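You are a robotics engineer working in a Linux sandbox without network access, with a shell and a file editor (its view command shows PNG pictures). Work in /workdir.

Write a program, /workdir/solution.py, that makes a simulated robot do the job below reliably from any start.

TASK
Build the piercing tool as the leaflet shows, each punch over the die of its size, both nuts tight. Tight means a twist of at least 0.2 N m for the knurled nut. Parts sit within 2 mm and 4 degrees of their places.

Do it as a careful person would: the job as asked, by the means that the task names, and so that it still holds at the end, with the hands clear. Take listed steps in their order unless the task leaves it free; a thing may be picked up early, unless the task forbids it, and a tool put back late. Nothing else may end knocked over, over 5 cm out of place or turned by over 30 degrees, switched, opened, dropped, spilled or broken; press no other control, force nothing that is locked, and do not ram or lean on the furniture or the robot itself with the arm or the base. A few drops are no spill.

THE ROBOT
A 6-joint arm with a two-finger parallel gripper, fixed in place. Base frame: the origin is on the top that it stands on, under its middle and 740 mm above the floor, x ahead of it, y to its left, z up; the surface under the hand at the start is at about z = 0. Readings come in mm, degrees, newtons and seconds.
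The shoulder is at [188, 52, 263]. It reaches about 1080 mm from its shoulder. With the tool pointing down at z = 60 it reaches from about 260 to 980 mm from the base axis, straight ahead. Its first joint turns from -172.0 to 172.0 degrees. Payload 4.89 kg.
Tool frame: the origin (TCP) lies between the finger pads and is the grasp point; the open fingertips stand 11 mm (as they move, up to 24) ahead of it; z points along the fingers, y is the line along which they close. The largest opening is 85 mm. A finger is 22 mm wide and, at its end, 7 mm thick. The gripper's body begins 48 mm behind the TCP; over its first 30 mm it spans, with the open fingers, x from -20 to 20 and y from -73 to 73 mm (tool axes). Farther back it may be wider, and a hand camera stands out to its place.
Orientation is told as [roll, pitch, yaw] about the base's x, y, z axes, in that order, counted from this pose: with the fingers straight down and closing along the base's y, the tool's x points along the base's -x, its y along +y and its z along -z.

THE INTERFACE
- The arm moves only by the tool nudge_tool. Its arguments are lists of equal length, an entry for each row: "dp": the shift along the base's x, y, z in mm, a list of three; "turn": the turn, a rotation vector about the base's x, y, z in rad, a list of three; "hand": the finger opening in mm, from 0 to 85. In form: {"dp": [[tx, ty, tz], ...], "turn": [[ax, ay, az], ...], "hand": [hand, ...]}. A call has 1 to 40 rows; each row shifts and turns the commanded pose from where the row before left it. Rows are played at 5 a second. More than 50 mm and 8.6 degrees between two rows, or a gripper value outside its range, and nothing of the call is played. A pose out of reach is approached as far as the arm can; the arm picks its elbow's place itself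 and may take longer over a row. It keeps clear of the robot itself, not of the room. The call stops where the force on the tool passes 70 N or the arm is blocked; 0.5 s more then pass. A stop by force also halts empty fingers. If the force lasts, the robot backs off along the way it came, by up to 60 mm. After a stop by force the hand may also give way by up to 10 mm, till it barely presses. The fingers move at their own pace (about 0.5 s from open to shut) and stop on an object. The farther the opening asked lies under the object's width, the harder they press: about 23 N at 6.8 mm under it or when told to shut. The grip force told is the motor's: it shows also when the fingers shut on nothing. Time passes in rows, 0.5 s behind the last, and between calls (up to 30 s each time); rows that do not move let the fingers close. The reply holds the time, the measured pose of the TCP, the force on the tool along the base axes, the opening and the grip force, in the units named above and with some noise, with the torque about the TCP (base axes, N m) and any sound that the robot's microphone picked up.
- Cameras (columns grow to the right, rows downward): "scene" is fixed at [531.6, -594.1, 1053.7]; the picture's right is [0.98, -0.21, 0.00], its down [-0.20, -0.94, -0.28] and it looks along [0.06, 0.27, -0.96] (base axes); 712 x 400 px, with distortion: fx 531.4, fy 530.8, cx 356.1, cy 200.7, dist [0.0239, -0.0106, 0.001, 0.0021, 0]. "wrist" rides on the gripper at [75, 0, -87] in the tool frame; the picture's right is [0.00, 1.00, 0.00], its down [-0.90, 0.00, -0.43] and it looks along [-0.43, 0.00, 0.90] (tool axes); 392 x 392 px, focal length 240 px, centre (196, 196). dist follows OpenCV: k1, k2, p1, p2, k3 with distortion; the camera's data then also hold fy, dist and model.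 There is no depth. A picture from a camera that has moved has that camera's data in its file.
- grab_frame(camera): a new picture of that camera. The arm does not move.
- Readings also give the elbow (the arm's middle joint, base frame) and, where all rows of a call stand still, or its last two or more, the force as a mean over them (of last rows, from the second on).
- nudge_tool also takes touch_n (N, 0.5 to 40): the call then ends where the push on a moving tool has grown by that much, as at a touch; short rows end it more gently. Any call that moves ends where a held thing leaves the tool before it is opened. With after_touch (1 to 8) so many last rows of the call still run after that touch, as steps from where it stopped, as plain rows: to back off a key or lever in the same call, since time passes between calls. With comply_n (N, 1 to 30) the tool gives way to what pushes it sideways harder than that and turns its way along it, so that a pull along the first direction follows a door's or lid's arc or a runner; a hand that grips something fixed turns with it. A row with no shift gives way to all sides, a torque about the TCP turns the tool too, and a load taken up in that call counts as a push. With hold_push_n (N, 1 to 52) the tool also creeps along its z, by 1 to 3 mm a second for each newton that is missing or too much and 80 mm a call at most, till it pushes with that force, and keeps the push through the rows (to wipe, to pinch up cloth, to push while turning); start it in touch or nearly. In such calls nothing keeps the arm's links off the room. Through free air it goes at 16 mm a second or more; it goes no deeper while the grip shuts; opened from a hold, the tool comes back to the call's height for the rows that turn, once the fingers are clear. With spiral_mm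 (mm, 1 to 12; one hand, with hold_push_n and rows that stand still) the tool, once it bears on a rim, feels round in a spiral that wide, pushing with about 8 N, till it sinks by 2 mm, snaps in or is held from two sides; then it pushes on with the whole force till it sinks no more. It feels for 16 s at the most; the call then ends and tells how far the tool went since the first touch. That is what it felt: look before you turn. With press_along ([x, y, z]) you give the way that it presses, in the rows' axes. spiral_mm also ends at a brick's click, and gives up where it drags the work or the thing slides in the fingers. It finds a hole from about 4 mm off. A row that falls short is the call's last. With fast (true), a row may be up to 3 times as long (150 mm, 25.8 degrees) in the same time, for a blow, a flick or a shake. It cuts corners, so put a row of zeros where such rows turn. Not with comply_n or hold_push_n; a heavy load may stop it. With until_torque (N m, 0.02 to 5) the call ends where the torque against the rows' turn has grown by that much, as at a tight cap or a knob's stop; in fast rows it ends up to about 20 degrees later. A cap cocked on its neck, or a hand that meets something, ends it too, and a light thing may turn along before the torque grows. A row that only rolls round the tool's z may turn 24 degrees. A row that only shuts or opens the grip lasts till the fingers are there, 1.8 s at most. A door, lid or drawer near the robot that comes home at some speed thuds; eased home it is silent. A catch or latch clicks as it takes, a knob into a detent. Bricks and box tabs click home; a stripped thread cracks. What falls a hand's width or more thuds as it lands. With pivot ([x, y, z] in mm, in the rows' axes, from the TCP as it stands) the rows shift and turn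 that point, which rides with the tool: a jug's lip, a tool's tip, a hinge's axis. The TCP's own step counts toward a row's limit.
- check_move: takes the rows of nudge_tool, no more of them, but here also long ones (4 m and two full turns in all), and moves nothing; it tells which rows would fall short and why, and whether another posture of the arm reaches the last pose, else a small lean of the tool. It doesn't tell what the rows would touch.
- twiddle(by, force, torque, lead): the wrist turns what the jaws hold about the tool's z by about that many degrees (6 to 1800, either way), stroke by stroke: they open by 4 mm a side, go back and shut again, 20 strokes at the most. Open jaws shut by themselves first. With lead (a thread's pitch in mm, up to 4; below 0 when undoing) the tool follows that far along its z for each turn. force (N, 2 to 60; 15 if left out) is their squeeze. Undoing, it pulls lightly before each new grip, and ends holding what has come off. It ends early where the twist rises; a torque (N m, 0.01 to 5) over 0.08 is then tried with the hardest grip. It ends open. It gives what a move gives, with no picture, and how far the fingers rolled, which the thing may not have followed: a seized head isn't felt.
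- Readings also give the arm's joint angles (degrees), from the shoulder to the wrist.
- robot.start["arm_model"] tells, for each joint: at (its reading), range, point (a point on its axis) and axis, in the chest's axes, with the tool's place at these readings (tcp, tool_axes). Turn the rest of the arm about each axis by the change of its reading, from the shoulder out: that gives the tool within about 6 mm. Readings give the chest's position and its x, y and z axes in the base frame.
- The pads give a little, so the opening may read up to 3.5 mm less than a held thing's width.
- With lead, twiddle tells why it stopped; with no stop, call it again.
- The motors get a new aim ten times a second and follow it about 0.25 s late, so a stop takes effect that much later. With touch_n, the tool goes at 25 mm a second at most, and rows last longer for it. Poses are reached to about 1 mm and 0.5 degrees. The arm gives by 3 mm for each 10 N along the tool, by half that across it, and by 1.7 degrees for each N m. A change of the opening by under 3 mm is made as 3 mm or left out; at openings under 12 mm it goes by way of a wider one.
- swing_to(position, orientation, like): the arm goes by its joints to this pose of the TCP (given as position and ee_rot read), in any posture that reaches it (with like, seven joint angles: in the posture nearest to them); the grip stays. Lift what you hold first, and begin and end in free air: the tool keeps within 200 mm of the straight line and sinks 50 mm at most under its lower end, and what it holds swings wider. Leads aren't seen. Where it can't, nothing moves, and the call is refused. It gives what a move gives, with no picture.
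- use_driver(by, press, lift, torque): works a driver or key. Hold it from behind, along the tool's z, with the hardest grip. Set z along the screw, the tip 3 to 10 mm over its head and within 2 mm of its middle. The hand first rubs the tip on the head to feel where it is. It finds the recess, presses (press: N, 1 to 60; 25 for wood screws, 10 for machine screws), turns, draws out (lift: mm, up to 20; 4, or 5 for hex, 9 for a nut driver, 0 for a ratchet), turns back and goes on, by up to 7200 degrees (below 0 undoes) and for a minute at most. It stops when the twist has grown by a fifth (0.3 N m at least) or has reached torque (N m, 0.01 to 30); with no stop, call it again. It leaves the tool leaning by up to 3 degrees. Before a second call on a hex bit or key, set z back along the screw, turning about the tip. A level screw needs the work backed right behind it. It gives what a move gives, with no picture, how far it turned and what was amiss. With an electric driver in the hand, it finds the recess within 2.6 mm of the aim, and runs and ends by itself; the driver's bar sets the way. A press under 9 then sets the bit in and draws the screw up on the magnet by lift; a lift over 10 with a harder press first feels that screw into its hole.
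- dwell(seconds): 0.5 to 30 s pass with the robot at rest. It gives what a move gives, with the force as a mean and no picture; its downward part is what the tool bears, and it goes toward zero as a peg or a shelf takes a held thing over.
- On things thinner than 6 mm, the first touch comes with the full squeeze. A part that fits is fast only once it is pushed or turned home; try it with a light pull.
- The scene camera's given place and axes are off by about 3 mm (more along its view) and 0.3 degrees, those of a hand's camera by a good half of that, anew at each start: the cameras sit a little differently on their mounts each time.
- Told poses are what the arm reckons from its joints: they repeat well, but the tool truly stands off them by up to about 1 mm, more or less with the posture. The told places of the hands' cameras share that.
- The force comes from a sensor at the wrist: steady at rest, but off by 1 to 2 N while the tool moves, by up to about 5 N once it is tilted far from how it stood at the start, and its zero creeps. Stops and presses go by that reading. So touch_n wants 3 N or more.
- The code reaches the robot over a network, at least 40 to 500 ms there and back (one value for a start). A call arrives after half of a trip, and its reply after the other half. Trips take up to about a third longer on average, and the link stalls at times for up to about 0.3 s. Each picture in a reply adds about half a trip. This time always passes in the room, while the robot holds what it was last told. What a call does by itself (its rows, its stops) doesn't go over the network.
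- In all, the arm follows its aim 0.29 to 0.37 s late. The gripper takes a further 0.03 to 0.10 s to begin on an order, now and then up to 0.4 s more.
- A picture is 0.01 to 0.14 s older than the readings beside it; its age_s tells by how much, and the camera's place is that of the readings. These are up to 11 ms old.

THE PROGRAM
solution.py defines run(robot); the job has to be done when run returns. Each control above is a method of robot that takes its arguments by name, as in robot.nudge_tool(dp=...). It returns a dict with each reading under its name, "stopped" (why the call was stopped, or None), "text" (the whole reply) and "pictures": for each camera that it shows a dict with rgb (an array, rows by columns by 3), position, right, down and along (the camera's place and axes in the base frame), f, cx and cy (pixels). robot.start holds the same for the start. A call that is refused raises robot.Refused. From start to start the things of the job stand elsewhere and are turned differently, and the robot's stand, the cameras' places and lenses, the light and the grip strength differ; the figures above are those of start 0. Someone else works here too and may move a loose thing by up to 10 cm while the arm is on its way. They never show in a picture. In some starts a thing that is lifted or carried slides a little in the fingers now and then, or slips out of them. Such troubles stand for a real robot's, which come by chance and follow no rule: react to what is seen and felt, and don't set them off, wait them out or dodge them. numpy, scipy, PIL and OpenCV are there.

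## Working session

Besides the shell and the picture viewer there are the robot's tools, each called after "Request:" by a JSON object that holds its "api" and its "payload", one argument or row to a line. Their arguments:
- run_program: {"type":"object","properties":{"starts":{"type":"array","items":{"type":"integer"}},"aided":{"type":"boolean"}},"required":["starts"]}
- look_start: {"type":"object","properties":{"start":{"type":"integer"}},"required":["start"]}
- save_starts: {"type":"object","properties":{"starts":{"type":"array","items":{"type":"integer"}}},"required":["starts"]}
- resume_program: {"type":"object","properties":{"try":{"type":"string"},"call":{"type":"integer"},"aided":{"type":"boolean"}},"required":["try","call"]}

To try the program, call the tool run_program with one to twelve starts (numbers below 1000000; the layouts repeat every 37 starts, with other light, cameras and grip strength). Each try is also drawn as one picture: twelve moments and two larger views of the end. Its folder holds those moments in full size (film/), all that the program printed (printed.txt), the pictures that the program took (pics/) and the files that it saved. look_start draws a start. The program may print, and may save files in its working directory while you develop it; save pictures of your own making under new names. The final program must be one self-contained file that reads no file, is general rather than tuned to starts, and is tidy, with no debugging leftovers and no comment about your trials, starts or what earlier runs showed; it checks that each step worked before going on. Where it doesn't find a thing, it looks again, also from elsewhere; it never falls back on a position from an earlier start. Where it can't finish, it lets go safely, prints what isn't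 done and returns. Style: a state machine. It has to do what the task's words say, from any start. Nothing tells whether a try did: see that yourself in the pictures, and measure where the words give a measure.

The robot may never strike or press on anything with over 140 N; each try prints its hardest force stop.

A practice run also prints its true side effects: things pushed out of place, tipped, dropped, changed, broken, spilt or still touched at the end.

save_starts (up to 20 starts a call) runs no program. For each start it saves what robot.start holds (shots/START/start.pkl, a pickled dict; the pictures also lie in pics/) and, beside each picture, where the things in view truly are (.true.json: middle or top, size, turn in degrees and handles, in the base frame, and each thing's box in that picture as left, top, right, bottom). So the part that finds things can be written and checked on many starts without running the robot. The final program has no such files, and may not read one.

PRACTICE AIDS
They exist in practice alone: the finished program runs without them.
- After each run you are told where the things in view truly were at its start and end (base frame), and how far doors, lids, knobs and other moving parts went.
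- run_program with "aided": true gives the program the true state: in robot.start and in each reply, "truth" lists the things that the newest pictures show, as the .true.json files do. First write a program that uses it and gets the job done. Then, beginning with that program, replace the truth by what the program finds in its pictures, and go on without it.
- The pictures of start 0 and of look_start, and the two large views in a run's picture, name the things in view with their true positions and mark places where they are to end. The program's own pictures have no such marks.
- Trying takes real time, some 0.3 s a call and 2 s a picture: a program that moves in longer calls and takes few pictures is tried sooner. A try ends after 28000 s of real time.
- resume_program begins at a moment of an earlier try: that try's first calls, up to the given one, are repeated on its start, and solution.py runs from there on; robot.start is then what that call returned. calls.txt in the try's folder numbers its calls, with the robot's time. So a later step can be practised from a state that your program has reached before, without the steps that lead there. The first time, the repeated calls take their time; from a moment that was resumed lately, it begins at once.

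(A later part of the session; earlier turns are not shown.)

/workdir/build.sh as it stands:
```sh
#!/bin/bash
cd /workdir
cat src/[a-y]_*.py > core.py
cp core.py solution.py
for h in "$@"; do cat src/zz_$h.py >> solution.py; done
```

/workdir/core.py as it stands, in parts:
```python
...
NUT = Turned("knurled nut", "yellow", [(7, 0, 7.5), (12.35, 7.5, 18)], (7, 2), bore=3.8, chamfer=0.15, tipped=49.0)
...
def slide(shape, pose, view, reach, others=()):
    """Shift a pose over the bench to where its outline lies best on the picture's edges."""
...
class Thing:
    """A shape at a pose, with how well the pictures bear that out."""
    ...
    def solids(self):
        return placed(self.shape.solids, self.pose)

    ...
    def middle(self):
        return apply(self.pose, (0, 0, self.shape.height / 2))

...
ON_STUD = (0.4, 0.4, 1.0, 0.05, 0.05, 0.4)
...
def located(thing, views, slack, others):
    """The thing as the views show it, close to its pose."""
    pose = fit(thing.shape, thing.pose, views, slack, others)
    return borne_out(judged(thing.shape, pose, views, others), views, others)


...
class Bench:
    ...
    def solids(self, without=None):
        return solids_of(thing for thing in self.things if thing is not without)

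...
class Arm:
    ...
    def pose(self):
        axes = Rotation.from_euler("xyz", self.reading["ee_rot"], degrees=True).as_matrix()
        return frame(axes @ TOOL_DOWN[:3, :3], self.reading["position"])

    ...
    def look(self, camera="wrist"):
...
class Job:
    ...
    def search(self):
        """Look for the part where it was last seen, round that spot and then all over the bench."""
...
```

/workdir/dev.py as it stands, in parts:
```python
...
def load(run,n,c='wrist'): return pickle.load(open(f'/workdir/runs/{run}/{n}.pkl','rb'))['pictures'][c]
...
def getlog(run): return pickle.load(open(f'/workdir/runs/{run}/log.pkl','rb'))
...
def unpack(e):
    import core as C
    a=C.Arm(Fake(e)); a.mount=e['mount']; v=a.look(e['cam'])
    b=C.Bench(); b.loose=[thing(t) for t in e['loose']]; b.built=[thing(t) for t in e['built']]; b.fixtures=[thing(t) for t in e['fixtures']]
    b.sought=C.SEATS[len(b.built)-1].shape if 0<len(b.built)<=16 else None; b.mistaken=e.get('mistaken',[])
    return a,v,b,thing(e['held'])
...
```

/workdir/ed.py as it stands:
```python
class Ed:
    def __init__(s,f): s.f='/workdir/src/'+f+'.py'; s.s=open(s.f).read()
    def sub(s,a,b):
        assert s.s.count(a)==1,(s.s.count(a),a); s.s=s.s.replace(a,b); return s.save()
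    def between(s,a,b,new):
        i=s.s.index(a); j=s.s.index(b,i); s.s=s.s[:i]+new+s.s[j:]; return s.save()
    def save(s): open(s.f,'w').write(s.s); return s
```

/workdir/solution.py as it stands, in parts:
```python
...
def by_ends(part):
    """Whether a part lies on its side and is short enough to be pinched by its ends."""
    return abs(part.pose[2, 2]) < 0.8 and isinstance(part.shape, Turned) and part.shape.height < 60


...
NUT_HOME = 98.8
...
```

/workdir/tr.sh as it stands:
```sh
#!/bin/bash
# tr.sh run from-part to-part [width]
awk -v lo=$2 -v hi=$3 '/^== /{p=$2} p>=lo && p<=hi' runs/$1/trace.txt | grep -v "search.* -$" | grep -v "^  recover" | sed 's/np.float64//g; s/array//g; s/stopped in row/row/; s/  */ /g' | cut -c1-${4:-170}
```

View /workdir/tmp/m1.png

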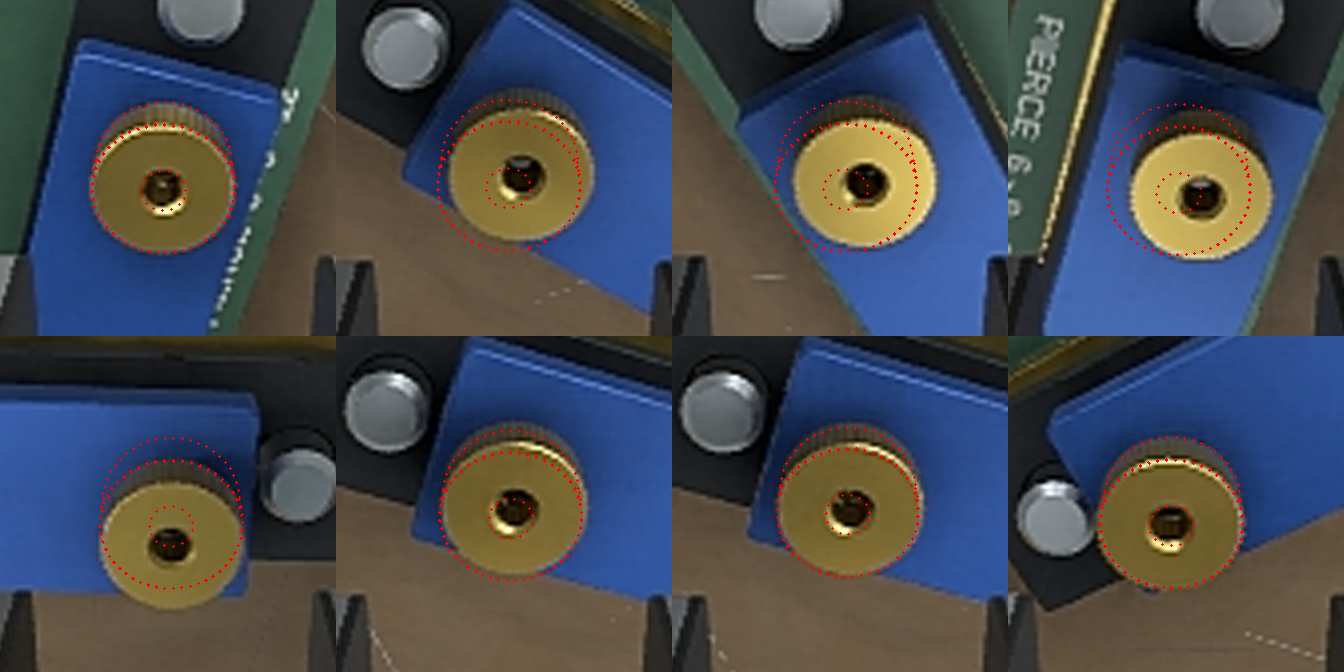

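```bash
cd /workdir && python3 - <<'E'
from ed import Ed
Ed('f_job').sub('''        seen = located(nut, [arm.look()], ON_STUD, bench.solids(nut))
''','''        view, others = arm.look(), bench.solids(nut)
        seen = located(Thing(NUT, slide(NUT, nut.pose, view, 6, others)[1]), [view], ON_STUD, others)
''')
E
./build.sh dev
cat > t_n103.py <<'E'
from dev import *; import core as C, glob
for run in sorted(glob.glob('runs/039_*')+glob.glob('runs/030_*')):
    if not os.path.exists(run+'/log.pkl'): continue
    L=getlog(run[5:]); out=[]
    for e in L:
        if e['tag'] in ('tighten','run_down'):
            a,v,b,h=unpack(e)
            nuts=[t for t in b.built if t.shape is C.NUT]
            nut=min(nuts,key=lambda t:np.linalg.norm(t.middle[:2]-a.pose[:2,3])); o=b.solids(nut)
            old=C.located(nut,[v],C.ON_STUD,o)
            seen=C.located(C.Thing(C.NUT,C.slide(C.NUT,nut.pose,v,6,o)[1]),[v],C.ON_STUD,o)
            out.append(f"{old.score:.2f}>{seen.score:.2f}({old.pose[2,3]:.0f}>{seen.pose[2,3]:.1f})" if abs(old.score-seen.score)>0.04 or abs(old.pose[2,3]-seen.pose[2,3])>0.7 else f"{seen.score:.2f}")
    print(run[5:],' '.join(out))
E
./py t_n103.py; ./tr.sh 039_start104 1 14 190 | grep -v '^ #' | awk '/^==/{h=$0; n=0; next} /!!|stage|drag|search/{if(!n++)print h; print}'
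```

```text
030_start37 0.89 0.19>0.39(105>103.1) 0.20>0.38(106>103.3) 0.20>0.37(105>103.3) 0.14>0.38(105>103.3) 0.17>0.39(105>103.1) 0.17>0.40(105>103.2) 0.21>0.39(105>103.2) 0.20>0.39(104>103.4) 0.16>0.40(105>103.0) 0.20>0.39(104>103.0) 0.19>0.39(105>103.3) 0.19>0.41(105>103.2) 0.20>0.37(105>103.2) 0.16>0.37(104>103.2) 0.20>0.37(105>103.2) 0.19>0.37(105>103.2) 0.16>0.40(105>103.1) 0.16>0.38(105>103.2) 0.19>0.39(105>103.2) 0.14>0.37(104>103.4) 0.20>0.36(105>103.4) 0.21>0.37(105>103.4) 0.20>0.41(105>103.2) 0.17>0.39(104>103.3)
030_start44 0.91 0.73 0.78 0.70>0.73(99>99.9) 0.77 0.72
030_start47 0.90 0.82>0.81(104>105.0) 0.73>0.75(99>100.1) 0.82>0.85(98>99.1) 0.74 0.72
030_start48 0.77 0.83 0.81 0.84 0.78 0.77>0.78(99>100.4)
030_start49 0.68>0.71(105>106.4) 0.79 0.76 0.66>0.73(99>101.0) 0.65>0.77(98>100.2) 0.55>0.66(98>99.5)
030_start51 
030_start53 
030_start57 0.71 0.75>0.78(105>106.3) 0.77 0.78>0.81(99>100.8) 0.75>0.76(99>100.4) 0.76
030_start63 0.82 0.74 0.73>0.76(100>101.2) 0.75 0.77 0.75
030_start65 0.65 0.70 0.77 0.76 0.79>0.79(98>98.8) 0.49>0.70(98>100.7) 0.68>0.71(98>99.3) 0.71 0.71 0.68>0.70(98>99.0) 0.68 0.69
030_start69 0.69 0.84 0.82 0.57>0.71(100>101.2) 0.71>0.76(99>100.8) 0.74
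030_start73 
039_start101 0.59>0.64(106>106.8) 0.68>0.70(105>106.1) 0.70>0.72(100>101.1) 0.68>0.75(99>101.1) 0.68>0.71(99>100.1) 0.66>0.71(99>99.8)
039_start103 0.75 0.81 0.79>0.82(100>101.2) 0.15>0.83(99>100.2) 0.18>0.88(99>99.6) 0.12>0.90(100>99.3) 0.31>0.85(99>99.9) 0.28>0.82(97>100.1) 0.11>0.90(100>99.2) 0.23>0.77(100>100.7) 0.29>0.82(99>100.0) 0.17>0.89(99>99.5) 0.12>0.91(100>99.2) 0.28>0.86(99>99.9) 0.29>0.81(99>100.2) 0.27>0.79(99>100.4) 0.21>0.88(99>99.6) 0.19>0.79(100>100.4) 0.28>0.78(100>100.3) 0.29>0.78(98>100.0) 0.52>0.81(97>100.1) 0.79 0.70>0.75(97>98.2)
039_start104 0.74 0.85 0.83 0.77 0.69>0.79(99>101.2) 0.75 0.74>0.79(99>100.2) 0.75>0.78(99>100.3) 0.72>0.74(99>100.3)
039_start105 0.78 0.80 0.82 0.72>0.82(98>100.6) 0.83 0.73>0.78(98>99.5)
039_start107 0.94 0.81 0.80>0.82(100>101.1) 0.56>0.72(98>100.3) 0.80 0.89
039_start108 0.68 0.74 0.70>0.71(100>101.3) 0.86 0.76>0.78(98>99.2) 0.87
039_start93 0.80 0.82 0.84 0.58>0.82(97>101.0) 0.80 0.76
039_start95 0.72 0.81 0.74>0.78(100>100.9) 0.77 0.77 0.60>0.73(99>101.1) 0.79 0.79 0.79 0.82 0.89 0.79
039_start96 0.58 0.68>0.70(105>105.9) 0.66>0.68(100>101.2) 0.70>0.74(99>100.9) 0.67 0.62>0.66(98>99.6)
039_start97 0.88 0.77 0.72>0.79(99>100.7) 0.65>0.77(98>100.8) 0.73>0.75(98>99.2) 0.68>0.79(97>99.5)
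039_start99 0.88 0.68 0.66>0.70(100>101.2) 0.53>0.64(98>100.8) 0.68>0.72(100>100.4) 0.67 0.58>0.64(98>99.7)
== 10 punch plate #219 t=350.4
 !! pick #222-226 t=363.7: row 1: the held thing left the tool; the commanded pose is now the me 
 search #230-233 [(([ 224.4, -829.1, 13.9]), (0.72), '')]
== 12 medium punch #265 t=429.8
 !! aim #271-273 t=442.3: row 6: the held thing left the tool; the commanded pose is now the me 
 search #277-280 [(([ 441.3, -272.1, 6.4]), (0.48), '')]
 !! stage #286-288 t=464.7: row 1: the held thing left the tool; the commanded pose is now the me 
 search #292-295 [(([ 441.3, -278.8, 6.4]), (0.51), '')]
 stage #301-310 
== 14 backing plate #342 t=558.7
 !! aim #348-350 t=572.7: row 9: the held thing left the tool; the commanded pose is now the me 
 search #354-357 [(([ 401.4, -558.7, 6.4]), (0.88), '')]
 !! approach #357-357 t=580.4: the backing plate is out of reach 
 search #359-362 [(([ 401.4, -558.9, 6.7]), (0.9), '')]
 drag #362-368 
 search #368-371 [(([ 401.7, -558.6, 6.8]), (0.88), '')]
 !! approach #371-371 t=606.5: the backing plate is out of reach 
 search #373-376 [(([ 401.5, -558.6, 6.8]), (0.89), '')]
 drag #376-382 
 search #382-385 [(([ 401.4, -558.7, 6.9]), (0.9), '')]
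 !! approach #385-385 t=633.6: the backing plate is out of reach 
 search #387-390 [(([ 401.3, -558.8, 6.2]), (0.91), '')]
 drag #390-397 
 search #397-400 [(([ 426.6, -547.3, 6.9]), (0.9), '')]
```

```bash
cd /workdir && ./tr.sh 039_start104 14 14 200 | sed -n 3,40p; ./py - <<'E'
import pickle,numpy as np
M=pickle.load(open('runs/039_start104/moves.pkl','rb'))
for m in M:
    if m['tag']=='drag': print(m['n'],len(m['args']['dp']),np.sum(m['args']['dp'],0).round(1),m['args']['hand'][0],m['position'],m['ee_rot'],m['ft_force'],m['opening'],(m['stopped'] or '')[:60])
E
```

```text
 #350 nudge [] pos [390.4, -548.3, 154.9] F [0.1, -0.3, 0.0] o 27.5 g 0.0 | row 9: the held thing left the tool 
 !! aim #348-350 t=572.7: row 9: the held thing left the tool; the commanded pose is now the me 
 search #354-357 [(([ 401.4, -558.7, 6.4]), (0.88), '')]
 !! approach #357-357 t=580.4: the backing plate is out of reach 
 search #359-362 [(([ 401.4, -558.9, 6.7]), (0.9), '')]
 #365 nudge [6] pos [401.5, -559.1, 43.3] F [0.1, -0.1, 0.3] o 9.5 g 0.1 | 
 #366 nudge [4] pos [401.5, -559.2, 34.1] F [-0.2, 0.5, 3.4] o 9.5 g 0.1 | 
 drag #362-368 
 search #368-371 [(([ 401.7, -558.6, 6.8]), (0.88), '')]
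 !! approach #371-371 t=606.5: the backing plate is out of reach 
 search #373-376 [(([ 401.5, -558.6, 6.8]), (0.89), '')]
 #379 nudge [6] pos [401.9, -558.6, 43.3] F [0.2, 0.2, 0.3] o 9.2 g 0.0 | 
 #380 nudge [4] pos [401.7, -558.7, 34.1] F [-0.3, 0.9, 3.3] o 9.2 g 0.0 | 
 drag #376-382 
 search #382-385 [(([ 401.4, -558.7, 6.9]), (0.9), '')]
 !! approach #385-385 t=633.6: the backing plate is out of reach 
 search #387-390 [(([ 401.3, -558.8, 6.2]), (0.91), '')]
 #393 nudge [6] pos [401.5, -558.8, 42.6] F [0.2, 0.1, 0.0] o 10.1 g 0.0 | 
 #394 nudge [4] pos [401.5, -559.2, 34.0] F [0.0, -0.1, 0.7] o 10.1 g 0.0 | row 9: touch 
 #395 nudge [18] pos [426.7, -547.7, 34.0] F [-6.4, -3.4, 17.3] o 10.4 g 1.2 | 
 drag #390-397 
 search #397-400 [(([ 426.6, -547.3, 6.9]), (0.9), '')]
 sight #402-403 [ 427. -546. 1.3] 0.89 lean 0 cost 0.5
 aim #406-409 held 0.71 d [-0.1 0.1 0.1] 0.2 | [plate 0.48 [ 330. -549.6 70.9]]
 #412 nudge [7] pos [329.9, -549.8, 114.9] F [0.5, -0.1, -2.2] o 40.0 g 22.7 | row 16: touch 
 insert #409-412 short 1.4
 check #415-416 [plate 0.80 [ 329.7 -550. 88.9]] [plate 0.32 [ 329.8 -550.3 70.9]] 
364 11 [ -0.9  56.4 -88.7] 10.0 [401.5, -558.8, 90.2] [0.2, 0.0, -151.1] [0.2, 0.0, 0.3] 9.5 
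365 3 [ -0.1  -0.1 -47. ] 10.0 [401.5, -559.1, 43.3] [-0.4, -0.3, -151.5] [0.1, -0.1, 0.3] 9.5 
366 9 [  0.    0.  -10.8] 10.0 [401.5, -559.2, 34.1] [-0.3, -0.3, -151.5] [-0.2, 0.5, 3.4] 9.5 
367 1 [ 0.  0. 30.] 10.0 [401.4, -559.0, 61.9] [-0.3, -0.3, -151.5] [0.2, -0.4, -0.2] 9.5 
368 1 [ 0.1 -0.2  2.2] 10.0 [401.4, -559.0, 64.5] [-0.4, -0.3, -151.5] [0.1, -0.1, -0.6] 9.5 
378 7 [ 26.9  49.5 -89. ] 10.0 [401.6, -558.1, 90.2] [0.1, 0.3, -148.6] [0.2, -0.3, 0.0] 9.2 
379 3 [ -0.1  -0.5 -46.9] 10.0 [401.9, -558.6, 43.3] [-0.1, -0.2, -148.5] [0.2, 0.2, 0.3] 9.2 
380 9 [  0.    0.  -10.8] 10.0 [401.7, -558.7, 34.1] [-0.1, -0.1, -148.5] [-0.3, 0.9, 3.3] 9.2 
381 1 [ 0.  0. 30.] 10.0 [401.7, -558.1, 61.6] [-0.1, -0.1, -148.5] [0.1, -0.2, -0.2] 9.2 
382 1 [ 0.  -0.6  2.5] 10.0 [402.0, -559.5, 65.1] [-0.1, -0.2, -148.5] [0.3, -0.1, -0.6] 9.2 
392 5 [-47.8 -29.8 -88.6] 10.0 [401.3, -558.9, 90.4] [0.2, -0.3, 7.5] [0.5, 0.0, 0.0] 10.1 
393 3 [  0.    0.1 -47.7] 10.0 [401.5, -558.8, 42.6] [0.1, 0.2, 7.5] [0.2, 0.1, 0.0] 10.1 
394 9 [  0.    0.  -10.8] 10.0 [401.5, -559.2, 34.0] [0.1, 0.2, 7.5] [0.0, -0.1, 0.7] 10.1 stopped in row 9: the force on the tool changed by as much a
395 32 [26. 15.  0.] 10.0 [426.7, -547.7, 34.0] [-0.3, 0.3, 7.4] [-6.4, -3.4, 17.3] 10.4 
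396 1 [ 0.  0. 30.] 10.0 [428.8, -543.4, 56.0] [-0.2, -0.2, 7.9] [0.4, 0.0, -0.3] 10.1 
397 1 [-2.1 -4.3  8. ] 10.0 [426.6, -548.5, 63.5] [-0.2, 0.4, 7.3] [0.5, -0.1, -0.2] 10.1 
```

```bash
cd /workdir && ./py - <<'E'
import pickle,numpy as np,glob,re,os
for r in sorted(glob.glob('runs/039_*')+glob.glob('runs/030_*')):
    if not os.path.exists(r+'/moves.pkl'): continue
    M=pickle.load(open(r+'/moves.pkl','rb'))
    g=[m['grip_force'] for m in M if m['tag']=='insert' and abs(m['opening']-24.7)<1]
    out=[]
    for m in M:
        if m['tag']=='tighten' and m['name']=='twiddle':
            s=m['stopped'] or ''
            k=re.search(r'about ([\d.]+)',s)
            out.append(f"{m['args']['torque']}:{m['fingers rolled']:.0f}{'!' if 'rose' in s else '~'+k[1] if k else ''}")
    print(r[5:],np.round(np.median(g),1) if g else '',' '.join(out))
M=pickle.load(open('runs/039_start95/moves.pkl','rb'))
print([m['text'] for m in M if m['n'] in (384,408)])
E
```

```text
030_start37 22.9 
030_start44 28.0 0.3:389! 0.3:209~0.28 0.3:0! 0.3:18!
030_start47 29.0 0.3:288! 0.3:197~0.26 0.3:16! 0.3:26!
030_start48 43.7 0.3:290! 0.3:213! 0.3:1! 0.3:1!
030_start49 23.8 0.3:488! 0.3:260! 0.3:295 0.3:0! 0.3:19!
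030_start51  
030_start53  
030_start57 35.8 0.3:287! 0.3:230! 0.3:34! 0.3:28!
030_start63 33.0 0.3:311! 0.3:192~0.27 0.3:16! 0.3:8!
030_start65 21.8 0.3:720 0.26:429 0.26:291 0.23:579 0.23:1! 0.3:215! 0.3:720 0.26:720 0.23:1! 0.3:720 0.26:720 0.23:17!
030_start69 32.8 0.3:305! 0.3:239! 0.3:1! 0.3:0!
030_start73  
039_start101 36.6 0.3:270! 0.3:224! 0.3:0! 0.3:0!
039_start103 31.0 0.3:281! 0.23:213! 0.3:0! 0.3:25!
039_start104 23.0 0.3:720 0.26:16! 0.3:720 0.26:1! 0.3:720 0.26:444 0.26:0! 0.3:602!
039_start105 31.0 0.3:288! 0.3:226! 0.3:8! 0.3:0!
039_start107 34.9 0.3:280! 0.3:245! 0.3:16! 0.3:9!
039_start108 27.8 0.3:471! 0.3:490! 0.3:313! 0.3:9!
039_start93 37.7 0.3:281! 0.3:216! 0.3:20! 0.3:1!
039_start95 19.8 0.3:720 0.26:657 0.26:63 0.23:508 0.23:36! 0.3:220~0.27 0.3:720 0.26:578 0.26:142 0.23:256! 0.3:720 0.26:720 0.23:0!
039_start96 41.7 0.3:283! 0.3:225! 0.3:0! 0.3:14!
039_start97 34.7 0.3:307! 0.3:286! 0.3:19! 0.3:7!
039_start99 22.7 0.3:319! 0.3:251! 0.3:720 0.26:20! 0.3:677!
['clock: 973.9\nposition: [596.2, -330.7, 130.1]\nee_rot: [0.2, 0.0, -165.3]\nft_force: [0.1, -0.1, 0.3]\nmean force: [0.08, -0.24, 0.37]\nmoment: [0.0, 0.0, 0.0]\nopening: 37.9\ngrip_force: 0.2\njoint angles: [-43.9, 30.8, 0.0, 99.9, 131.0, 90.1, 121.4]\nelbow: [221.9, -146.0, 627.9]\nchest position: [0.1, -0.1, 263.2]\nchest axes: [[1.0, 0.0, 0.0], [0.0, 1.0, 0.0], [0.0, 0.0, 1.0]]\nfingers rolled: 720.0\nstrokes: 5', 'clock: 1196.3\nposition: [503.9, -328.9, 128.5]\nee_rot: [0.1, 0.3, 174.9]\nft_force: [-0.6, -0.6, 0.1]\nmean force: [-0.56, -0.72, 0.2]\nmoment: [0.07, -0.11, -0.01]\nopening: 37.7\ngrip_force: 0.0\njoint angles: [-50.6, 22.8, 0.0, 113.7, 136.9, 89.8, 134.5]\nelbow: [170.0, -123.1, 655.0]\nchest position: [0.1, -0.1, 263.2]\nchest axes: [[1.0, 0.0, 0.0], [0.0, 1.0, 0.0],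 [0.0, 0.0, 1.0]]\nfingers rolled: 220.0\nstrokes: 3\nstopped: it turns too hard, or the strokes slip, at about 0.27 N m']
```

```bash
cd /workdir && python3 - <<'E'
from ed import Ed
e=Ed('f_job')
e.sub('(5 if by_ends(part) else 9)','(5 if by_ends(part) else 12)')
e.sub('TWISTS = (0.3, 0.26, 0.23)','TWISTS = (0.3, 0.26, 0.23, 0.23, 0.21)')
e.sub('> NUT_HOME + 2:','> NUT_HOME + 3:')
E
./build.sh dev; cp solution.py tmp/v039b.py
```

```text
(no output)
```

Request:
{"api": "run_program", "payload": {
  "starts": [111,112,113,114,115,117,118,119,120,121,122,123],
  "aided": false
}}

```text
start 111: the program ran to its end; ended at 1053 s after 440 calls; force stops 0; side effects: none; picture: runs/040_start111/film.png
truly, at the start (base frame, mm): guide pillar middle [750.0, -240.0, 48.0], turned 0.0 degrees; guide pillar middle [795.0, -240.0, 48.0], turned 0.0 degrees; small die bush middle [926.0, -433.0, 9.0], turned -23.0 degrees; medium die bush middle [771.0, -297.0, 9.0], turned -175.0 degrees; large die bush middle [906.0, -186.0, 9.0], turned -30.0 degrees; die plate middle [270.0, -298.0, 15.0], turned 0.0 degrees; stripper plate middle [272.0, -445.0, 15.0], turned 3.0 degrees; die spring middle [701.0, -448.0, 15.0], turned 85.0 degrees; die spring middle [606.0, -140.0, 15.0], turned -159.0 degrees; punch plate middle [270.0, -224.0, 29.0], turned 0.0 degrees; small punch middle [885.0, -240.0, 31.0], turned 0.0 degrees; medium punch middle [660.0, -498.0, 27.0], turned -105.0 degrees; large punch middle [816.0, -395.0, 27.0], turned -152.0 degrees; backing plate middle [503.0, -465.0, 5.0], turned -121.0 degrees; knurled nut middle [677.0, -232.0, 9.0], turned 14.0 degrees; knurled nut middle [724.0, -301.0, 9.0], turned -60.0 degrees
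truly, at the end (base frame, mm): guide pillar middle [622.0, -330.0, 48.0], turned -12.0 degrees; guide pillar middle [478.0, -330.0, 48.0], turned -34.0 degrees; die plate middle [550.0, -330.0, 27.0], turned 0.0 degrees; stripper plate middle [550.0, -330.0, 36.0], turned -1.0 degrees; punch plate middle [550.0, -330.0, 90.0], turned 0.0 degrees; backing plate middle [550.0, -329.0, 94.0], turned -180.0 degrees; knurled nut middle [504.0, -330.0, 108.0], turned -22.0 degrees; knurled nut middle [596.0, -330.0, 108.0], turned -119.0 degrees; tool bolster middle [550.0, -330.0, 11.0], turned 0.0 degrees; piercing tool leaflet middle [648.0, -10.0, 133.0], turned -1.0 degrees
aim: stopped in row 9: the held thing left the tool; the commanded pose is now the measured one
approach: the small die bush is out of reach
The piercing tool is built and both nuts are tight.

start 112: the program ran to its end; ended at 1154 s after 403 calls; force stops 0; side effects: none; picture: runs/040_start112/film.png
truly, at the start (base frame, mm): guide pillar middle [750.0, -140.0, 48.0], turned 0.0 degrees; guide pillar middle [795.0, -140.0, 48.0], turned 0.0 degrees; small die bush middle [788.0, -334.0, 9.0], turned -2.0 degrees; medium die bush middle [672.0, -360.0, 9.0], turned 43.0 degrees; large die bush middle [936.0, -315.0, 9.0], turned -113.0 degrees; die plate middle [268.0, -203.0, 15.0], turned -3.0 degrees; stripper plate middle [266.0, -346.0, 15.0], turned 0.0 degrees; die spring middle [759.0, 46.0, 15.0], turned -101.0 degrees; die spring middle [810.0, -284.0, 15.0], turned -48.0 degrees; punch plate middle [543.0, -127.0, 19.0], turned -177.0 degrees; small punch middle [885.0, -140.0, 31.0], turned 0.0 degrees; medium punch middle [916.0, -202.0, 27.0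], turned 150.0 degrees; large punch middle [884.0, -345.0, 27.0], turned 27.0 degrees; backing plate middle [270.0, -272.0, 15.0], turned 0.0 degrees; knurled nut middle [744.0, -284.0, 9.0], turned -117.0 degrees; knurled nut middle [827.0, -223.0, 9.0], turned 117.0 degrees
truly, at the end (base frame, mm): guide pillar middle [478.0, -229.0, 48.0], turned -11.0 degrees; guide pillar middle [622.0, -230.0, 48.0], turned -13.0 degrees; die plate middle [550.0, -230.0, 27.0], turned 0.0 degrees; stripper plate middle [550.0, -230.0, 36.0], turned -1.0 degrees; punch plate middle [549.0, -229.0, 90.0], turned 0.0 degrees; backing plate middle [549.0, -229.0, 94.0], turned 0.0 degrees; knurled nut middle [595.0, -230.0, 108.0], turned -162.0 degrees; knurled nut middle [503.0, -229.0, 108.0], turned 78.0 degrees; tool bolster middle [550.0, -230.0, 11.0], turned 0.0 degrees; piercing tool leaflet middle [463.0, 97.0, 133.0], turned 9.0 degrees
tighten: the nut is not tight yet
tighten: the nut is not tight yet
The piercing tool is built and both nuts are tight.

start 113: the program ran to its end; ended at 1044 s after 457 calls; force stops 0; side effects: none; picture: runs/040_start113/film.png
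truly, at the start (base frame, mm): guide pillar middle [240.0, -350.0, 48.0], turned 90.0 degrees; guide pillar middle [240.0, -305.0, 48.0], turned 90.0 degrees; small die bush middle [398.0, -185.0, 9.0], turned -11.0 degrees; medium die bush middle [326.0, -412.0, 9.0], turned -123.0 degrees; large die bush middle [232.0, -493.0, 9.0], turned 111.0 degrees; die plate middle [298.0, -830.0, 15.0], turned 90.0 degrees; stripper plate middle [446.0, -830.0, 15.0], turned 90.0 degrees; die spring middle [507.0, -547.0, 15.0], turned 97.0 degrees; die spring middle [247.0, -562.0, 15.0], turned 21.0 degrees; punch plate middle [169.0, -824.0, 24.0], turned -169.0 degrees; small punch middle [240.0, -215.0, 31.0], turned 90.0 degrees; medium punch middle [296.0, -355.0, 27.0], turned 180.0 degrees; large punch middle [428.0, -530.0, 27.0], turned 131.0 degrees; backing plate middle [503.0, -745.0, 5.0], turned 89.0 degrees; knurled nut middle [453.0, -346.0, 9.0], turned 127.0 degrees; knurled nut middle [378.0, -394.0, 9.0], turned -138.0 degrees
truly, at the end (base frame, mm): guide pillar middle [331.0, -622.0, 48.0], turned 90.0 degrees; guide pillar middle [331.0, -478.0, 48.0], turned 92.0 degrees; die plate middle [330.0, -550.0, 27.0], turned 90.0 degrees; stripper plate middle [331.0, -550.0, 36.0], turned 90.0 degrees; die spring middle [331.0, -478.0, 56.0], turned 99.0 degrees; die spring middle [330.0, -622.0, 56.0], turned 22.0 degrees; punch plate middle [331.0, -549.0, 90.0], turned 90.0 degrees; backing plate middle [331.0, -550.0, 94.0], turned 90.0 degrees; knurled nut middle [331.0, -503.0, 108.0], turned 38.0 degrees; knurled nut middle [331.0, -595.0, 108.0], turned -161.0 degrees; tool bolster middle [330.0, -550.0, 11.0], turned 90.0 degrees;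 piercing tool leaflet middle [3.0, -512.0, 133.0], turned 95.0 degrees
pick: stopped in row 1: the held thing left the tool; the commanded pose is now the measured one
aim: stopped in row 9: the held thing left the tool; the commanded pose is now the measured one
check: the die spring is not in its seat
aim: stopped in row 8: the held thing left the tool; the commanded pose is now the measured one
The piercing tool is built and both nuts are tight.

start 114: the program ran to its end; ended at 886 s after 386 calls; force stops 0; side effects: none; picture: runs/040_start114/film.png
truly, at the start (base frame, mm): guide pillar middle [240.0, -350.0, 48.0], turned 90.0 degrees; guide pillar middle [240.0, -305.0, 48.0], turned 90.0 degrees; small die bush middle [377.0, -690.0, 9.0], turned -36.0 degrees; medium die bush middle [403.0, -230.0, 9.0], turned 89.0 degrees; large die bush middle [467.0, -711.0, 9.0], turned 72.0 degrees; die plate middle [298.0, -830.0, 15.0], turned 90.0 degrees; stripper plate middle [452.0, -831.0, 15.0], turned 90.0 degrees; die spring middle [275.0, -699.0, 15.0], turned -100.0 degrees; die spring middle [228.0, -422.0, 15.0], turned -51.0 degrees; punch plate middle [128.0, -814.0, 19.0], turned 175.0 degrees; small punch middle [240.0, -215.0, 31.0], turned 90.0 degrees; medium punch middle [348.0, -134.0, 27.0], turned -4.0 degrees; large punch middle [336.0, -244.0, 27.0], turned -75.0 degrees; backing plate middle [470.0, -569.0, 5.0], turned -10.0 degrees; knurled nut middle [455.0, -236.0, 9.0], turned -92.0 degrees; knurled nut middle [433.0, -186.0, 9.0], turned -67.0 degrees
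truly, at the end (base frame, mm): guide pillar middle [329.0, -622.0, 48.0], turned 90.0 degrees; guide pillar middle [330.0, -478.0, 48.0], turned 91.0 degrees; die plate middle [330.0, -550.0, 27.0], turned 90.0 degrees; stripper plate middle [330.0, -550.0, 36.0], turned 90.0 degrees; punch plate middle [329.0, -549.0, 90.0], turned 90.0 degrees; backing plate middle [330.0, -549.0, 94.0], turned -91.0 degrees; knurled nut middle [330.0, -503.0, 108.0], turned -168.0 degrees; knurled nut middle [329.0, -595.0, 108.0], turned -108.0 degrees; tool bolster middle [330.0, -550.0, 11.0], turned 90.0 degrees; piercing tool leaflet middle [21.0, -452.0, 133.0], turned 95.0 degrees
The piercing tool is built and both nuts are tight.

start 115: the program ran to its end; ended at 934 s after 414 calls; force stops 0; side effects: none; picture: runs/040_start115/film.png
truly, at the start (base frame, mm): guide pillar middle [650.0, -240.0, 48.0], turned 0.0 degrees; guide pillar middle [695.0, -240.0, 48.0], turned 0.0 degrees; small die bush middle [705.0, -520.0, 9.0], turned 32.0 degrees; medium die bush middle [649.0, -352.0, 9.0], turned 179.0 degrees; large die bush middle [714.0, -466.0, 9.0], turned 46.0 degrees; die plate middle [170.0, -298.0, 15.0], turned 0.0 degrees; stripper plate middle [170.0, -446.0, 15.0], turned 0.0 degrees; die spring middle [579.0, -169.0, 15.0], turned 174.0 degrees; die spring middle [635.0, -309.0, 15.0], turned -116.0 degrees; punch plate middle [371.0, -195.0, 19.0], turned 173.0 degrees; small punch middle [785.0, -240.0, 31.0], turned 0.0 degrees; medium punch middle [731.0, -162.0, 27.0], turned -26.0 degrees; large punch middle [908.0, -304.0, 27.0], turned 97.0 degrees; backing plate middle [170.0, -372.0, 15.0], turned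 0.0 degrees; knurled nut middle [623.0, -410.0, 9.0], turned 134.0 degrees; knurled nut middle [568.0, -237.0, 9.0], turned -21.0 degrees
truly, at the end (base frame, mm): guide pillar middle [378.0, -330.0, 48.0], turned -34.0 degrees; guide pillar middle [522.0, -330.0, 48.0], turned -13.0 degrees; die plate middle [450.0, -330.0, 27.0], turned 0.0 degrees; stripper plate middle [450.0, -330.0, 36.0], turned 0.0 degrees; punch plate middle [449.0, -331.0, 90.0], turned 0.0 degrees; backing plate middle [450.0, -330.0, 94.0], turned -1.0 degrees; knurled nut middle [495.0, -331.0, 108.0], turned 84.0 degrees; knurled nut middle [403.0, -330.0, 108.0], turned -60.0 degrees; tool bolster middle [450.0, -330.0, 11.0], turned 0.0 degrees; piercing tool leaflet middle [542.0, -20.0, 133.0], turned 0.0 degrees
aim: stopped in row 5: the held thing left the tool; the commanded pose is now the measured one
pick: stopped in row 2: the held thing left the tool; the commanded pose is now the measured one
aim: stopped in row 7: the held thing left the tool; the commanded pose is now the measured one
The piercing tool is built and both nuts are tight.

start 117: the program ran to its end; ended at 980 s after 431 calls; force stops 0; side effects: none; picture: runs/040_start117/film.png
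truly, at the start (base frame, mm): guide pillar middle [750.0, -240.0, 48.0], turned 0.0 degrees; guide pillar middle [795.0, -240.0, 48.0], turned 0.0 degrees; small die bush middle [614.0, -155.0, 9.0], turned -64.0 degrees; medium die bush middle [990.0, -301.0, 9.0], turned 18.0 degrees; large die bush middle [624.0, -212.0, 9.0], turned -136.0 degrees; die plate middle [271.0, -304.0, 15.0], turned 4.0 degrees; stripper plate middle [270.0, -446.0, 15.0], turned 0.0 degrees; die spring middle [609.0, -513.0, 15.0], turned 95.0 degrees; die spring middle [1041.0, -345.0, 15.0], turned 67.0 degrees; punch plate middle [269.0, -227.0, 29.0], turned -1.0 degrees; small punch middle [885.0, -240.0, 31.0], turned 0.0 degrees; medium punch middle [812.0, -407.0, 27.0], turned -63.0 degrees; large punch middle [900.0, -391.0, 27.0], turned -120.0 degrees; backing plate middle [454.0, -469.0, 5.0], turned -128.0 degrees; knurled nut middle [653.0, -410.0, 9.0], turned 177.0 degrees; knurled nut middle [899.0, -332.0, 9.0], turned -113.0 degrees
truly, at the end (base frame, mm): guide pillar middle [478.0, -330.0, 48.0], turned -29.0 degrees; guide pillar middle [622.0, -330.0, 48.0], turned -12.0 degrees; die plate middle [550.0, -330.0, 27.0], turned 0.0 degrees; stripper plate middle [550.0, -330.0, 36.0], turned 0.0 degrees; punch plate middle [550.0, -330.0, 90.0], turned 0.0 degrees; backing plate middle [551.0, -330.0, 94.0], turned 180.0 degrees; knurled nut middle [504.0, -330.0, 108.0], turned 154.0 degrees; knurled nut middle [596.0, -330.0, 108.0], turned -169.0 degrees; tool bolster middle [550.0, -330.0, 11.0], turned 0.0 degrees; piercing tool leaflet middle [626.0, 8.0, 133.0], turned -2.0 degrees
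aim: stopped in row 1: the held thing left the tool; the commanded pose is now the measured one
aim: stopped in row 1: the held thing left the tool; the commanded pose is now the measured one
aim: stopped in row 1: the held thing left the tool; the commanded pose is now the measured one
The piercing tool is built and both nuts are tight.

start 118: the program ran to its end; ended at 1050 s after 446 calls; force stops 0; side effects: none; picture: runs/040_start118/film.png
truly, at the start (base frame, mm): guide pillar middle [700.0, -190.0, 48.0], turned 0.0 degrees; guide pillar middle [745.0, -190.0, 48.0], turned 0.0 degrees; small die bush middle [722.0, -306.0, 9.0], turned 92.0 degrees; medium die bush middle [988.0, -287.0, 9.0], turned -90.0 degrees; large die bush middle [889.0, -399.0, 9.0], turned 98.0 degrees; die plate middle [221.0, -225.0, 15.0], turned -3.0 degrees; stripper plate middle [222.0, -398.0, 15.0], turned 2.0 degrees; die spring middle [769.0, -322.0, 15.0], turned 19.0 degrees; die spring middle [759.0, -259.0, 15.0], turned -20.0 degrees; punch plate middle [475.0, -157.0, 19.0], turned 174.0 degrees; small punch middle [835.0, -190.0, 31.0], turned 0.0 degrees; medium punch middle [602.0, -170.0, 27.0], turned 119.0 degrees; large punch middle [577.0, -429.0, 27.0], turned 101.0 degrees; backing plate middle [220.0, -322.0, 15.0], turned 0.0 degrees; knurled nut middle [842.0, -317.0, 9.0], turned -177.0 degrees; knurled nut middle [657.0, -241.0, 9.0], turned 100.0 degrees
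truly, at the end (base frame, mm): guide pillar middle [428.0, -279.0, 48.0], turned -12.0 degrees; guide pillar middle [572.0, -280.0, 48.0], turned -12.0 degrees; die plate middle [500.0, -280.0, 27.0], turned 0.0 degrees; stripper plate middle [500.0, -280.0, 36.0], turned 0.0 degrees; die spring middle [572.0, -280.0, 56.0], turned 15.0 degrees; punch plate middle [500.0, -279.0, 90.0], turned 0.0 degrees; backing plate middle [500.0, -279.0, 94.0], turned 0.0 degrees; knurled nut middle [454.0, -279.0, 108.0], turned 145.0 degrees; knurled nut middle [546.0, -280.0, 108.0], turned 9.0 degrees; tool bolster middle [500.0, -280.0, 11.0], turned 0.0 degrees; piercing tool leaflet middle [569.0, 32.0, 133.0], turned 6.0 degrees
The piercing tool is built and both nuts are tight.

start 119: the program ran to its end; ended at 1489 s after 447 calls; force stops 0; side effects: none; picture: runs/040_start119/film.png
truly, at the start (base frame, mm): guide pillar middle [750.0, -240.0, 48.0], turned 0.0 degrees; guide pillar middle [795.0, -240.0, 48.0], turned 0.0 degrees; small die bush middle [409.0, -361.0, 9.0], turned 151.0 degrees; medium die bush middle [741.0, -414.0, 9.0], turned -61.0 degrees; large die bush middle [833.0, -423.0, 9.0], turned -153.0 degrees; die plate middle [272.0, -300.0, 15.0], turned -1.0 degrees; stripper plate middle [271.0, -445.0, 15.0], turned 2.0 degrees; die spring middle [523.0, -450.0, 15.0], turned -33.0 degrees; die spring middle [971.0, -357.0, 15.0], turned 155.0 degrees; punch plate middle [308.0, -212.0, 29.0], turned 12.0 degrees; small punch middle [885.0, -240.0, 31.0], turned 0.0 degrees; medium punch middle [826.0, -513.0, 27.0], turned 158.0 degrees; large punch middle [782.0, -422.0, 27.0], turned 80.0 degrees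; backing plate middle [455.0, -476.0, 5.0], turned -96.0 degrees; knurled nut middle [639.0, -435.0, 9.0], turned -146.0 degrees; knurled nut middle [888.0, -329.0, 9.0], turned -81.0 degrees
truly, at the end (base frame, mm): guide pillar middle [622.0, -330.0, 48.0], turned -12.0 degrees; guide pillar middle [478.0, -330.0, 48.0], turned -34.0 degrees; die plate middle [550.0, -330.0, 27.0], turned 0.0 degrees; stripper plate middle [550.0, -330.0, 36.0], turned -1.0 degrees; punch plate middle [550.0, -330.0, 90.0], turned 0.0 degrees; backing plate middle [551.0, -330.0, 94.0], turned 0.0 degrees; knurled nut middle [504.0, -329.0, 108.0], turned -149.0 degrees; knurled nut middle [596.0, -330.0, 108.0], turned -145.0 degrees; tool bolster middle [550.0, -330.0, 11.0], turned 0.0 degrees; piercing tool leaflet middle [525.0, 7.0, 133.0], turned 11.0 degrees
tighten: the nut is not tight yet
tighten: the nut is not tight yet
tighten: the nut is not tight yet
tighten: the nut is not tight yet
tighten: the nut is not tight yet
tighten: the nut is not tight yet
The piercing tool is built and both nuts are tight.

start 120: the program ran to its end; ended at 960 s after 449 calls; force stops 0; side effects: none; picture: runs/040_start120/film.png
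truly, at the start (base frame, mm): guide pillar middle [750.0, -240.0, 48.0], turned 0.0 degrees; guide pillar middle [795.0, -240.0, 48.0], turned 0.0 degrees; small die bush middle [882.0, -464.0, 9.0], turned 109.0 degrees; medium die bush middle [821.0, -106.0, 9.0], turned 11.0 degrees; large die bush middle [996.0, -208.0, 9.0], turned -78.0 degrees; die plate middle [273.0, -309.0, 15.0], turned 2.0 degrees; stripper plate middle [270.0, -446.0, 15.0], turned 0.0 degrees; die spring middle [526.0, -453.0, 15.0], turned -103.0 degrees; die spring middle [924.0, -398.0, 15.0], turned 151.0 degrees; punch plate middle [270.0, -224.0, 29.0], turned 0.0 degrees; small punch middle [885.0, -240.0, 31.0], turned 0.0 degrees; medium punch middle [598.0, -194.0, 27.0], turned -127.0 degrees; large punch middle [544.0, -133.0, 27.0], turned 62.0 degrees; backing plate middle [270.0, -372.0, 15.0], turned 0.0 degrees; knurled nut middle [788.0, -427.0, 9.0], turned 172.0 degrees; knurled nut middle [765.0, -360.0, 9.0], turned -101.0 degrees
truly, at the end (base frame, mm): guide pillar middle [478.0, -330.0, 48.0], turned -34.0 degrees; guide pillar middle [622.0, -330.0, 48.0], turned -12.0 degrees; die plate middle [550.0, -330.0, 27.0], turned 0.0 degrees; stripper plate middle [550.0, -330.0, 36.0], turned 0.0 degrees; punch plate middle [550.0, -330.0, 90.0], turned 0.0 degrees; backing plate middle [550.0, -330.0, 94.0], turned 0.0 degrees; knurled nut middle [596.0, -330.0, 108.0], turned 124.0 degrees; knurled nut middle [504.0, -330.0, 108.0], turned -132.0 degrees; tool bolster middle [550.0, -330.0, 11.0], turned 0.0 degrees; piercing tool leaflet middle [515.0, 2.0, 133.0], turned 3.0 degrees
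aim: stopped in row 6: the held thing left the tool; the commanded pose is now the measured one
aim: stopped in row 7: the held thing left the tool; the commanded pose is now the measured one
stage: the large punch left the hand
The piercing tool is built and both nuts are tight.

start 121: the program ran to its end; ended at 1052 s after 399 calls; force stops 0; side effects: none; picture: runs/040_start121/film.png
truly, at the start (base frame, mm): guide pillar middle [750.0, -240.0, 48.0], turned 0.0 degrees; guide pillar middle [795.0, -240.0, 48.0], turned 0.0 degrees; small die bush middle [467.0, -254.0, 9.0], turned -153.0 degrees; medium die bush middle [926.0, -296.0, 9.0], turned 151.0 degrees; large die bush middle [881.0, -178.0, 9.0], turned 173.0 degrees; die plate middle [269.0, -287.0, 15.0], turned 1.0 degrees; stripper plate middle [270.0, -446.0, 15.0], turned 0.0 degrees; die spring middle [598.0, -468.0, 15.0], turned -62.0 degrees; die spring middle [839.0, -426.0, 15.0], turned 57.0 degrees; punch plate middle [270.0, -224.0, 29.0], turned 0.0 degrees; small punch middle [885.0, -240.0, 31.0], turned 0.0 degrees; medium punch middle [1033.0, -347.0, 27.0], turned 81.0 degrees; large punch middle [850.0, -75.0, 27.0], turned 69.0 degrees; backing plate middle [270.0, -372.0, 15.0], turned 0.0 degrees; knurled nut middle [703.0, -364.0, 9.0], turned 36.0 degrees; knurled nut middle [919.0, -497.0, 9.0], turned 133.0 degrees
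truly, at the end (base frame, mm): guide pillar middle [478.0, -330.0, 48.0], turned -34.0 degrees; guide pillar middle [622.0, -330.0, 48.0], turned -12.0 degrees; die plate middle [550.0, -330.0, 27.0], turned 0.0 degrees; stripper plate middle [550.0, -330.0, 36.0], turned -1.0 degrees; punch plate middle [550.0, -330.0, 90.0], turned 0.0 degrees; backing plate middle [549.0, -330.0, 94.0], turned 0.0 degrees; knurled nut middle [504.0, -330.0, 108.0], turned -2.0 degrees; knurled nut middle [596.0, -330.0, 108.0], turned 92.0 degrees; tool bolster middle [550.0, -330.0, 11.0], turned 0.0 degrees; piercing tool leaflet middle [584.0, -31.0, 133.0], turned -9.0 degrees
tighten: the nut is not tight yet
The piercing tool is built and both nuts are tight.

start 122: the program ran to its end; ended at 1170 s after 632 calls; force stops 0; side effects: none; picture: runs/040_start122/film.png
truly, at the start (base frame, mm): guide pillar middle [750.0, -240.0, 48.0], turned 0.0 degrees; guide pillar middle [795.0, -240.0, 48.0], turned 0.0 degrees; small die bush middle [835.0, -293.0, 9.0], turned 80.0 degrees; medium die bush middle [1010.0, -251.0, 9.0], turned -47.0 degrees; large die bush middle [947.0, -181.0, 9.0], turned 135.0 degrees; die plate middle [270.0, -298.0, 15.0], turned 0.0 degrees; stripper plate middle [270.0, -446.0, 15.0], turned 0.0 degrees; die spring middle [786.0, -466.0, 15.0], turned 153.0 degrees; die spring middle [696.0, -391.0, 15.0], turned 107.0 degrees; punch plate middle [270.0, -224.0, 29.0], turned 0.0 degrees; small punch middle [885.0, -240.0, 31.0], turned 0.0 degrees; medium punch middle [744.0, -412.0, 27.0], turned 118.0 degrees; large punch middle [890.0, -374.0, 27.0], turned 2.0 degrees; backing plate middle [270.0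, -372.0, 15.0], turned 0.0 degrees; knurled nut middle [878.0, -495.0, 9.0], turned 22.0 degrees; knurled nut middle [778.0, -533.0, 9.0], turned 86.0 degrees
truly, at the end (base frame, mm): guide pillar middle [622.0, -330.0, 48.0], turned -13.0 degrees; guide pillar middle [478.0, -330.0, 48.0], turned -15.0 degrees; die plate middle [550.0, -330.0, 27.0], turned 0.0 degrees; stripper plate middle [550.0, -331.0, 36.0], turned 0.0 degrees; punch plate middle [550.0, -330.0, 90.0], turned 0.0 degrees; backing plate middle [549.0, -330.0, 94.0], turned 0.0 degrees; knurled nut middle [882.0, -475.0, 13.0], turned -10.0 degrees; knurled nut middle [504.0, -330.0, 109.0], turned -35.0 degrees; piercing tool leaflet middle [479.0, -26.0, 133.0], turned 21.0 degrees
insert: the small die bush does not go home
pick: stopped in row 1: the held thing left the tool; the commanded pose is now the measured one
approach: the knurled nut is out of reach
drag: there is no clear way for the hand
approach: the knurled nut is out of reach
drag: there is no clear way for the hand
approach: the knurled nut is out of reach
search: the knurled nut is not to be seen
search: the knurled nut is not to be seen
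search: the knurled nut is not to be seen
search: the knurled nut is not to be seen
Not done: knurled nut, tightening the nuts

start 123: the program ran to its end; ended at 1002 s after 402 calls; force stops 0; side effects: none; picture: runs/040_start123/film.png
truly, at the start (base frame, mm): guide pillar middle [240.0, -350.0, 48.0], turned 90.0 degrees; guide pillar middle [240.0, -305.0, 48.0], turned 90.0 degrees; small die bush middle [462.0, -474.0, 9.0], turned 110.0 degrees; medium die bush middle [377.0, -274.0, 9.0], turned 3.0 degrees; large die bush middle [316.0, -409.0, 9.0], turned 127.0 degrees; die plate middle [298.0, -830.0, 15.0], turned 90.0 degrees; stripper plate middle [446.0, -830.0, 15.0], turned 90.0 degrees; die spring middle [131.0, -237.0, 15.0], turned 77.0 degrees; die spring middle [373.0, -391.0, 15.0], turned 48.0 degrees; punch plate middle [150.0, -841.0, 19.0], turned 5.0 degrees; small punch middle [240.0, -215.0, 31.0], turned 90.0 degrees; medium punch middle [214.0, -56.0, 27.0], turned -100.0 degrees; large punch middle [493.0, -386.0, 27.0], turned -11.0 degrees; backing plate middle [463.0, -549.0, 5.0], turned 28.0 degrees; knurled nut middle [328.0, -235.0, 9.0], turned 135.0 degrees; knurled nut middle [160.0, -365.0, 9.0], turned -130.0 degrees
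truly, at the end (base frame, mm): guide pillar middle [330.0, -622.0, 48.0], turned 91.0 degrees; guide pillar middle [330.0, -478.0, 48.0], turned 91.0 degrees; die plate middle [330.0, -550.0, 27.0], turned 90.0 degrees; stripper plate middle [330.0, -550.0, 36.0], turned 90.0 degrees; die spring middle [331.0, -478.0, 56.0], turned 102.0 degrees; die spring middle [330.0, -622.0, 56.0], turned 33.0 degrees; punch plate middle [330.0, -549.0, 90.0], turned 90.0 degrees; backing plate middle [330.0, -550.0, 94.0], turned 90.0 degrees; knurled nut middle [330.0, -503.0, 108.0], turned 68.0 degrees; knurled nut middle [330.0, -595.0, 108.0], turned -114.0 degrees; tool bolster middle [330.0, -550.0, 11.0], turned 90.0 degrees; piercing tool leaflet middle [0.0, -524.0, 133.0], turned 97.0 degrees
pick: stopped in row 1: the held thing left the tool; the commanded pose is now the measured one
The piercing tool is built and both nuts are tight.
```

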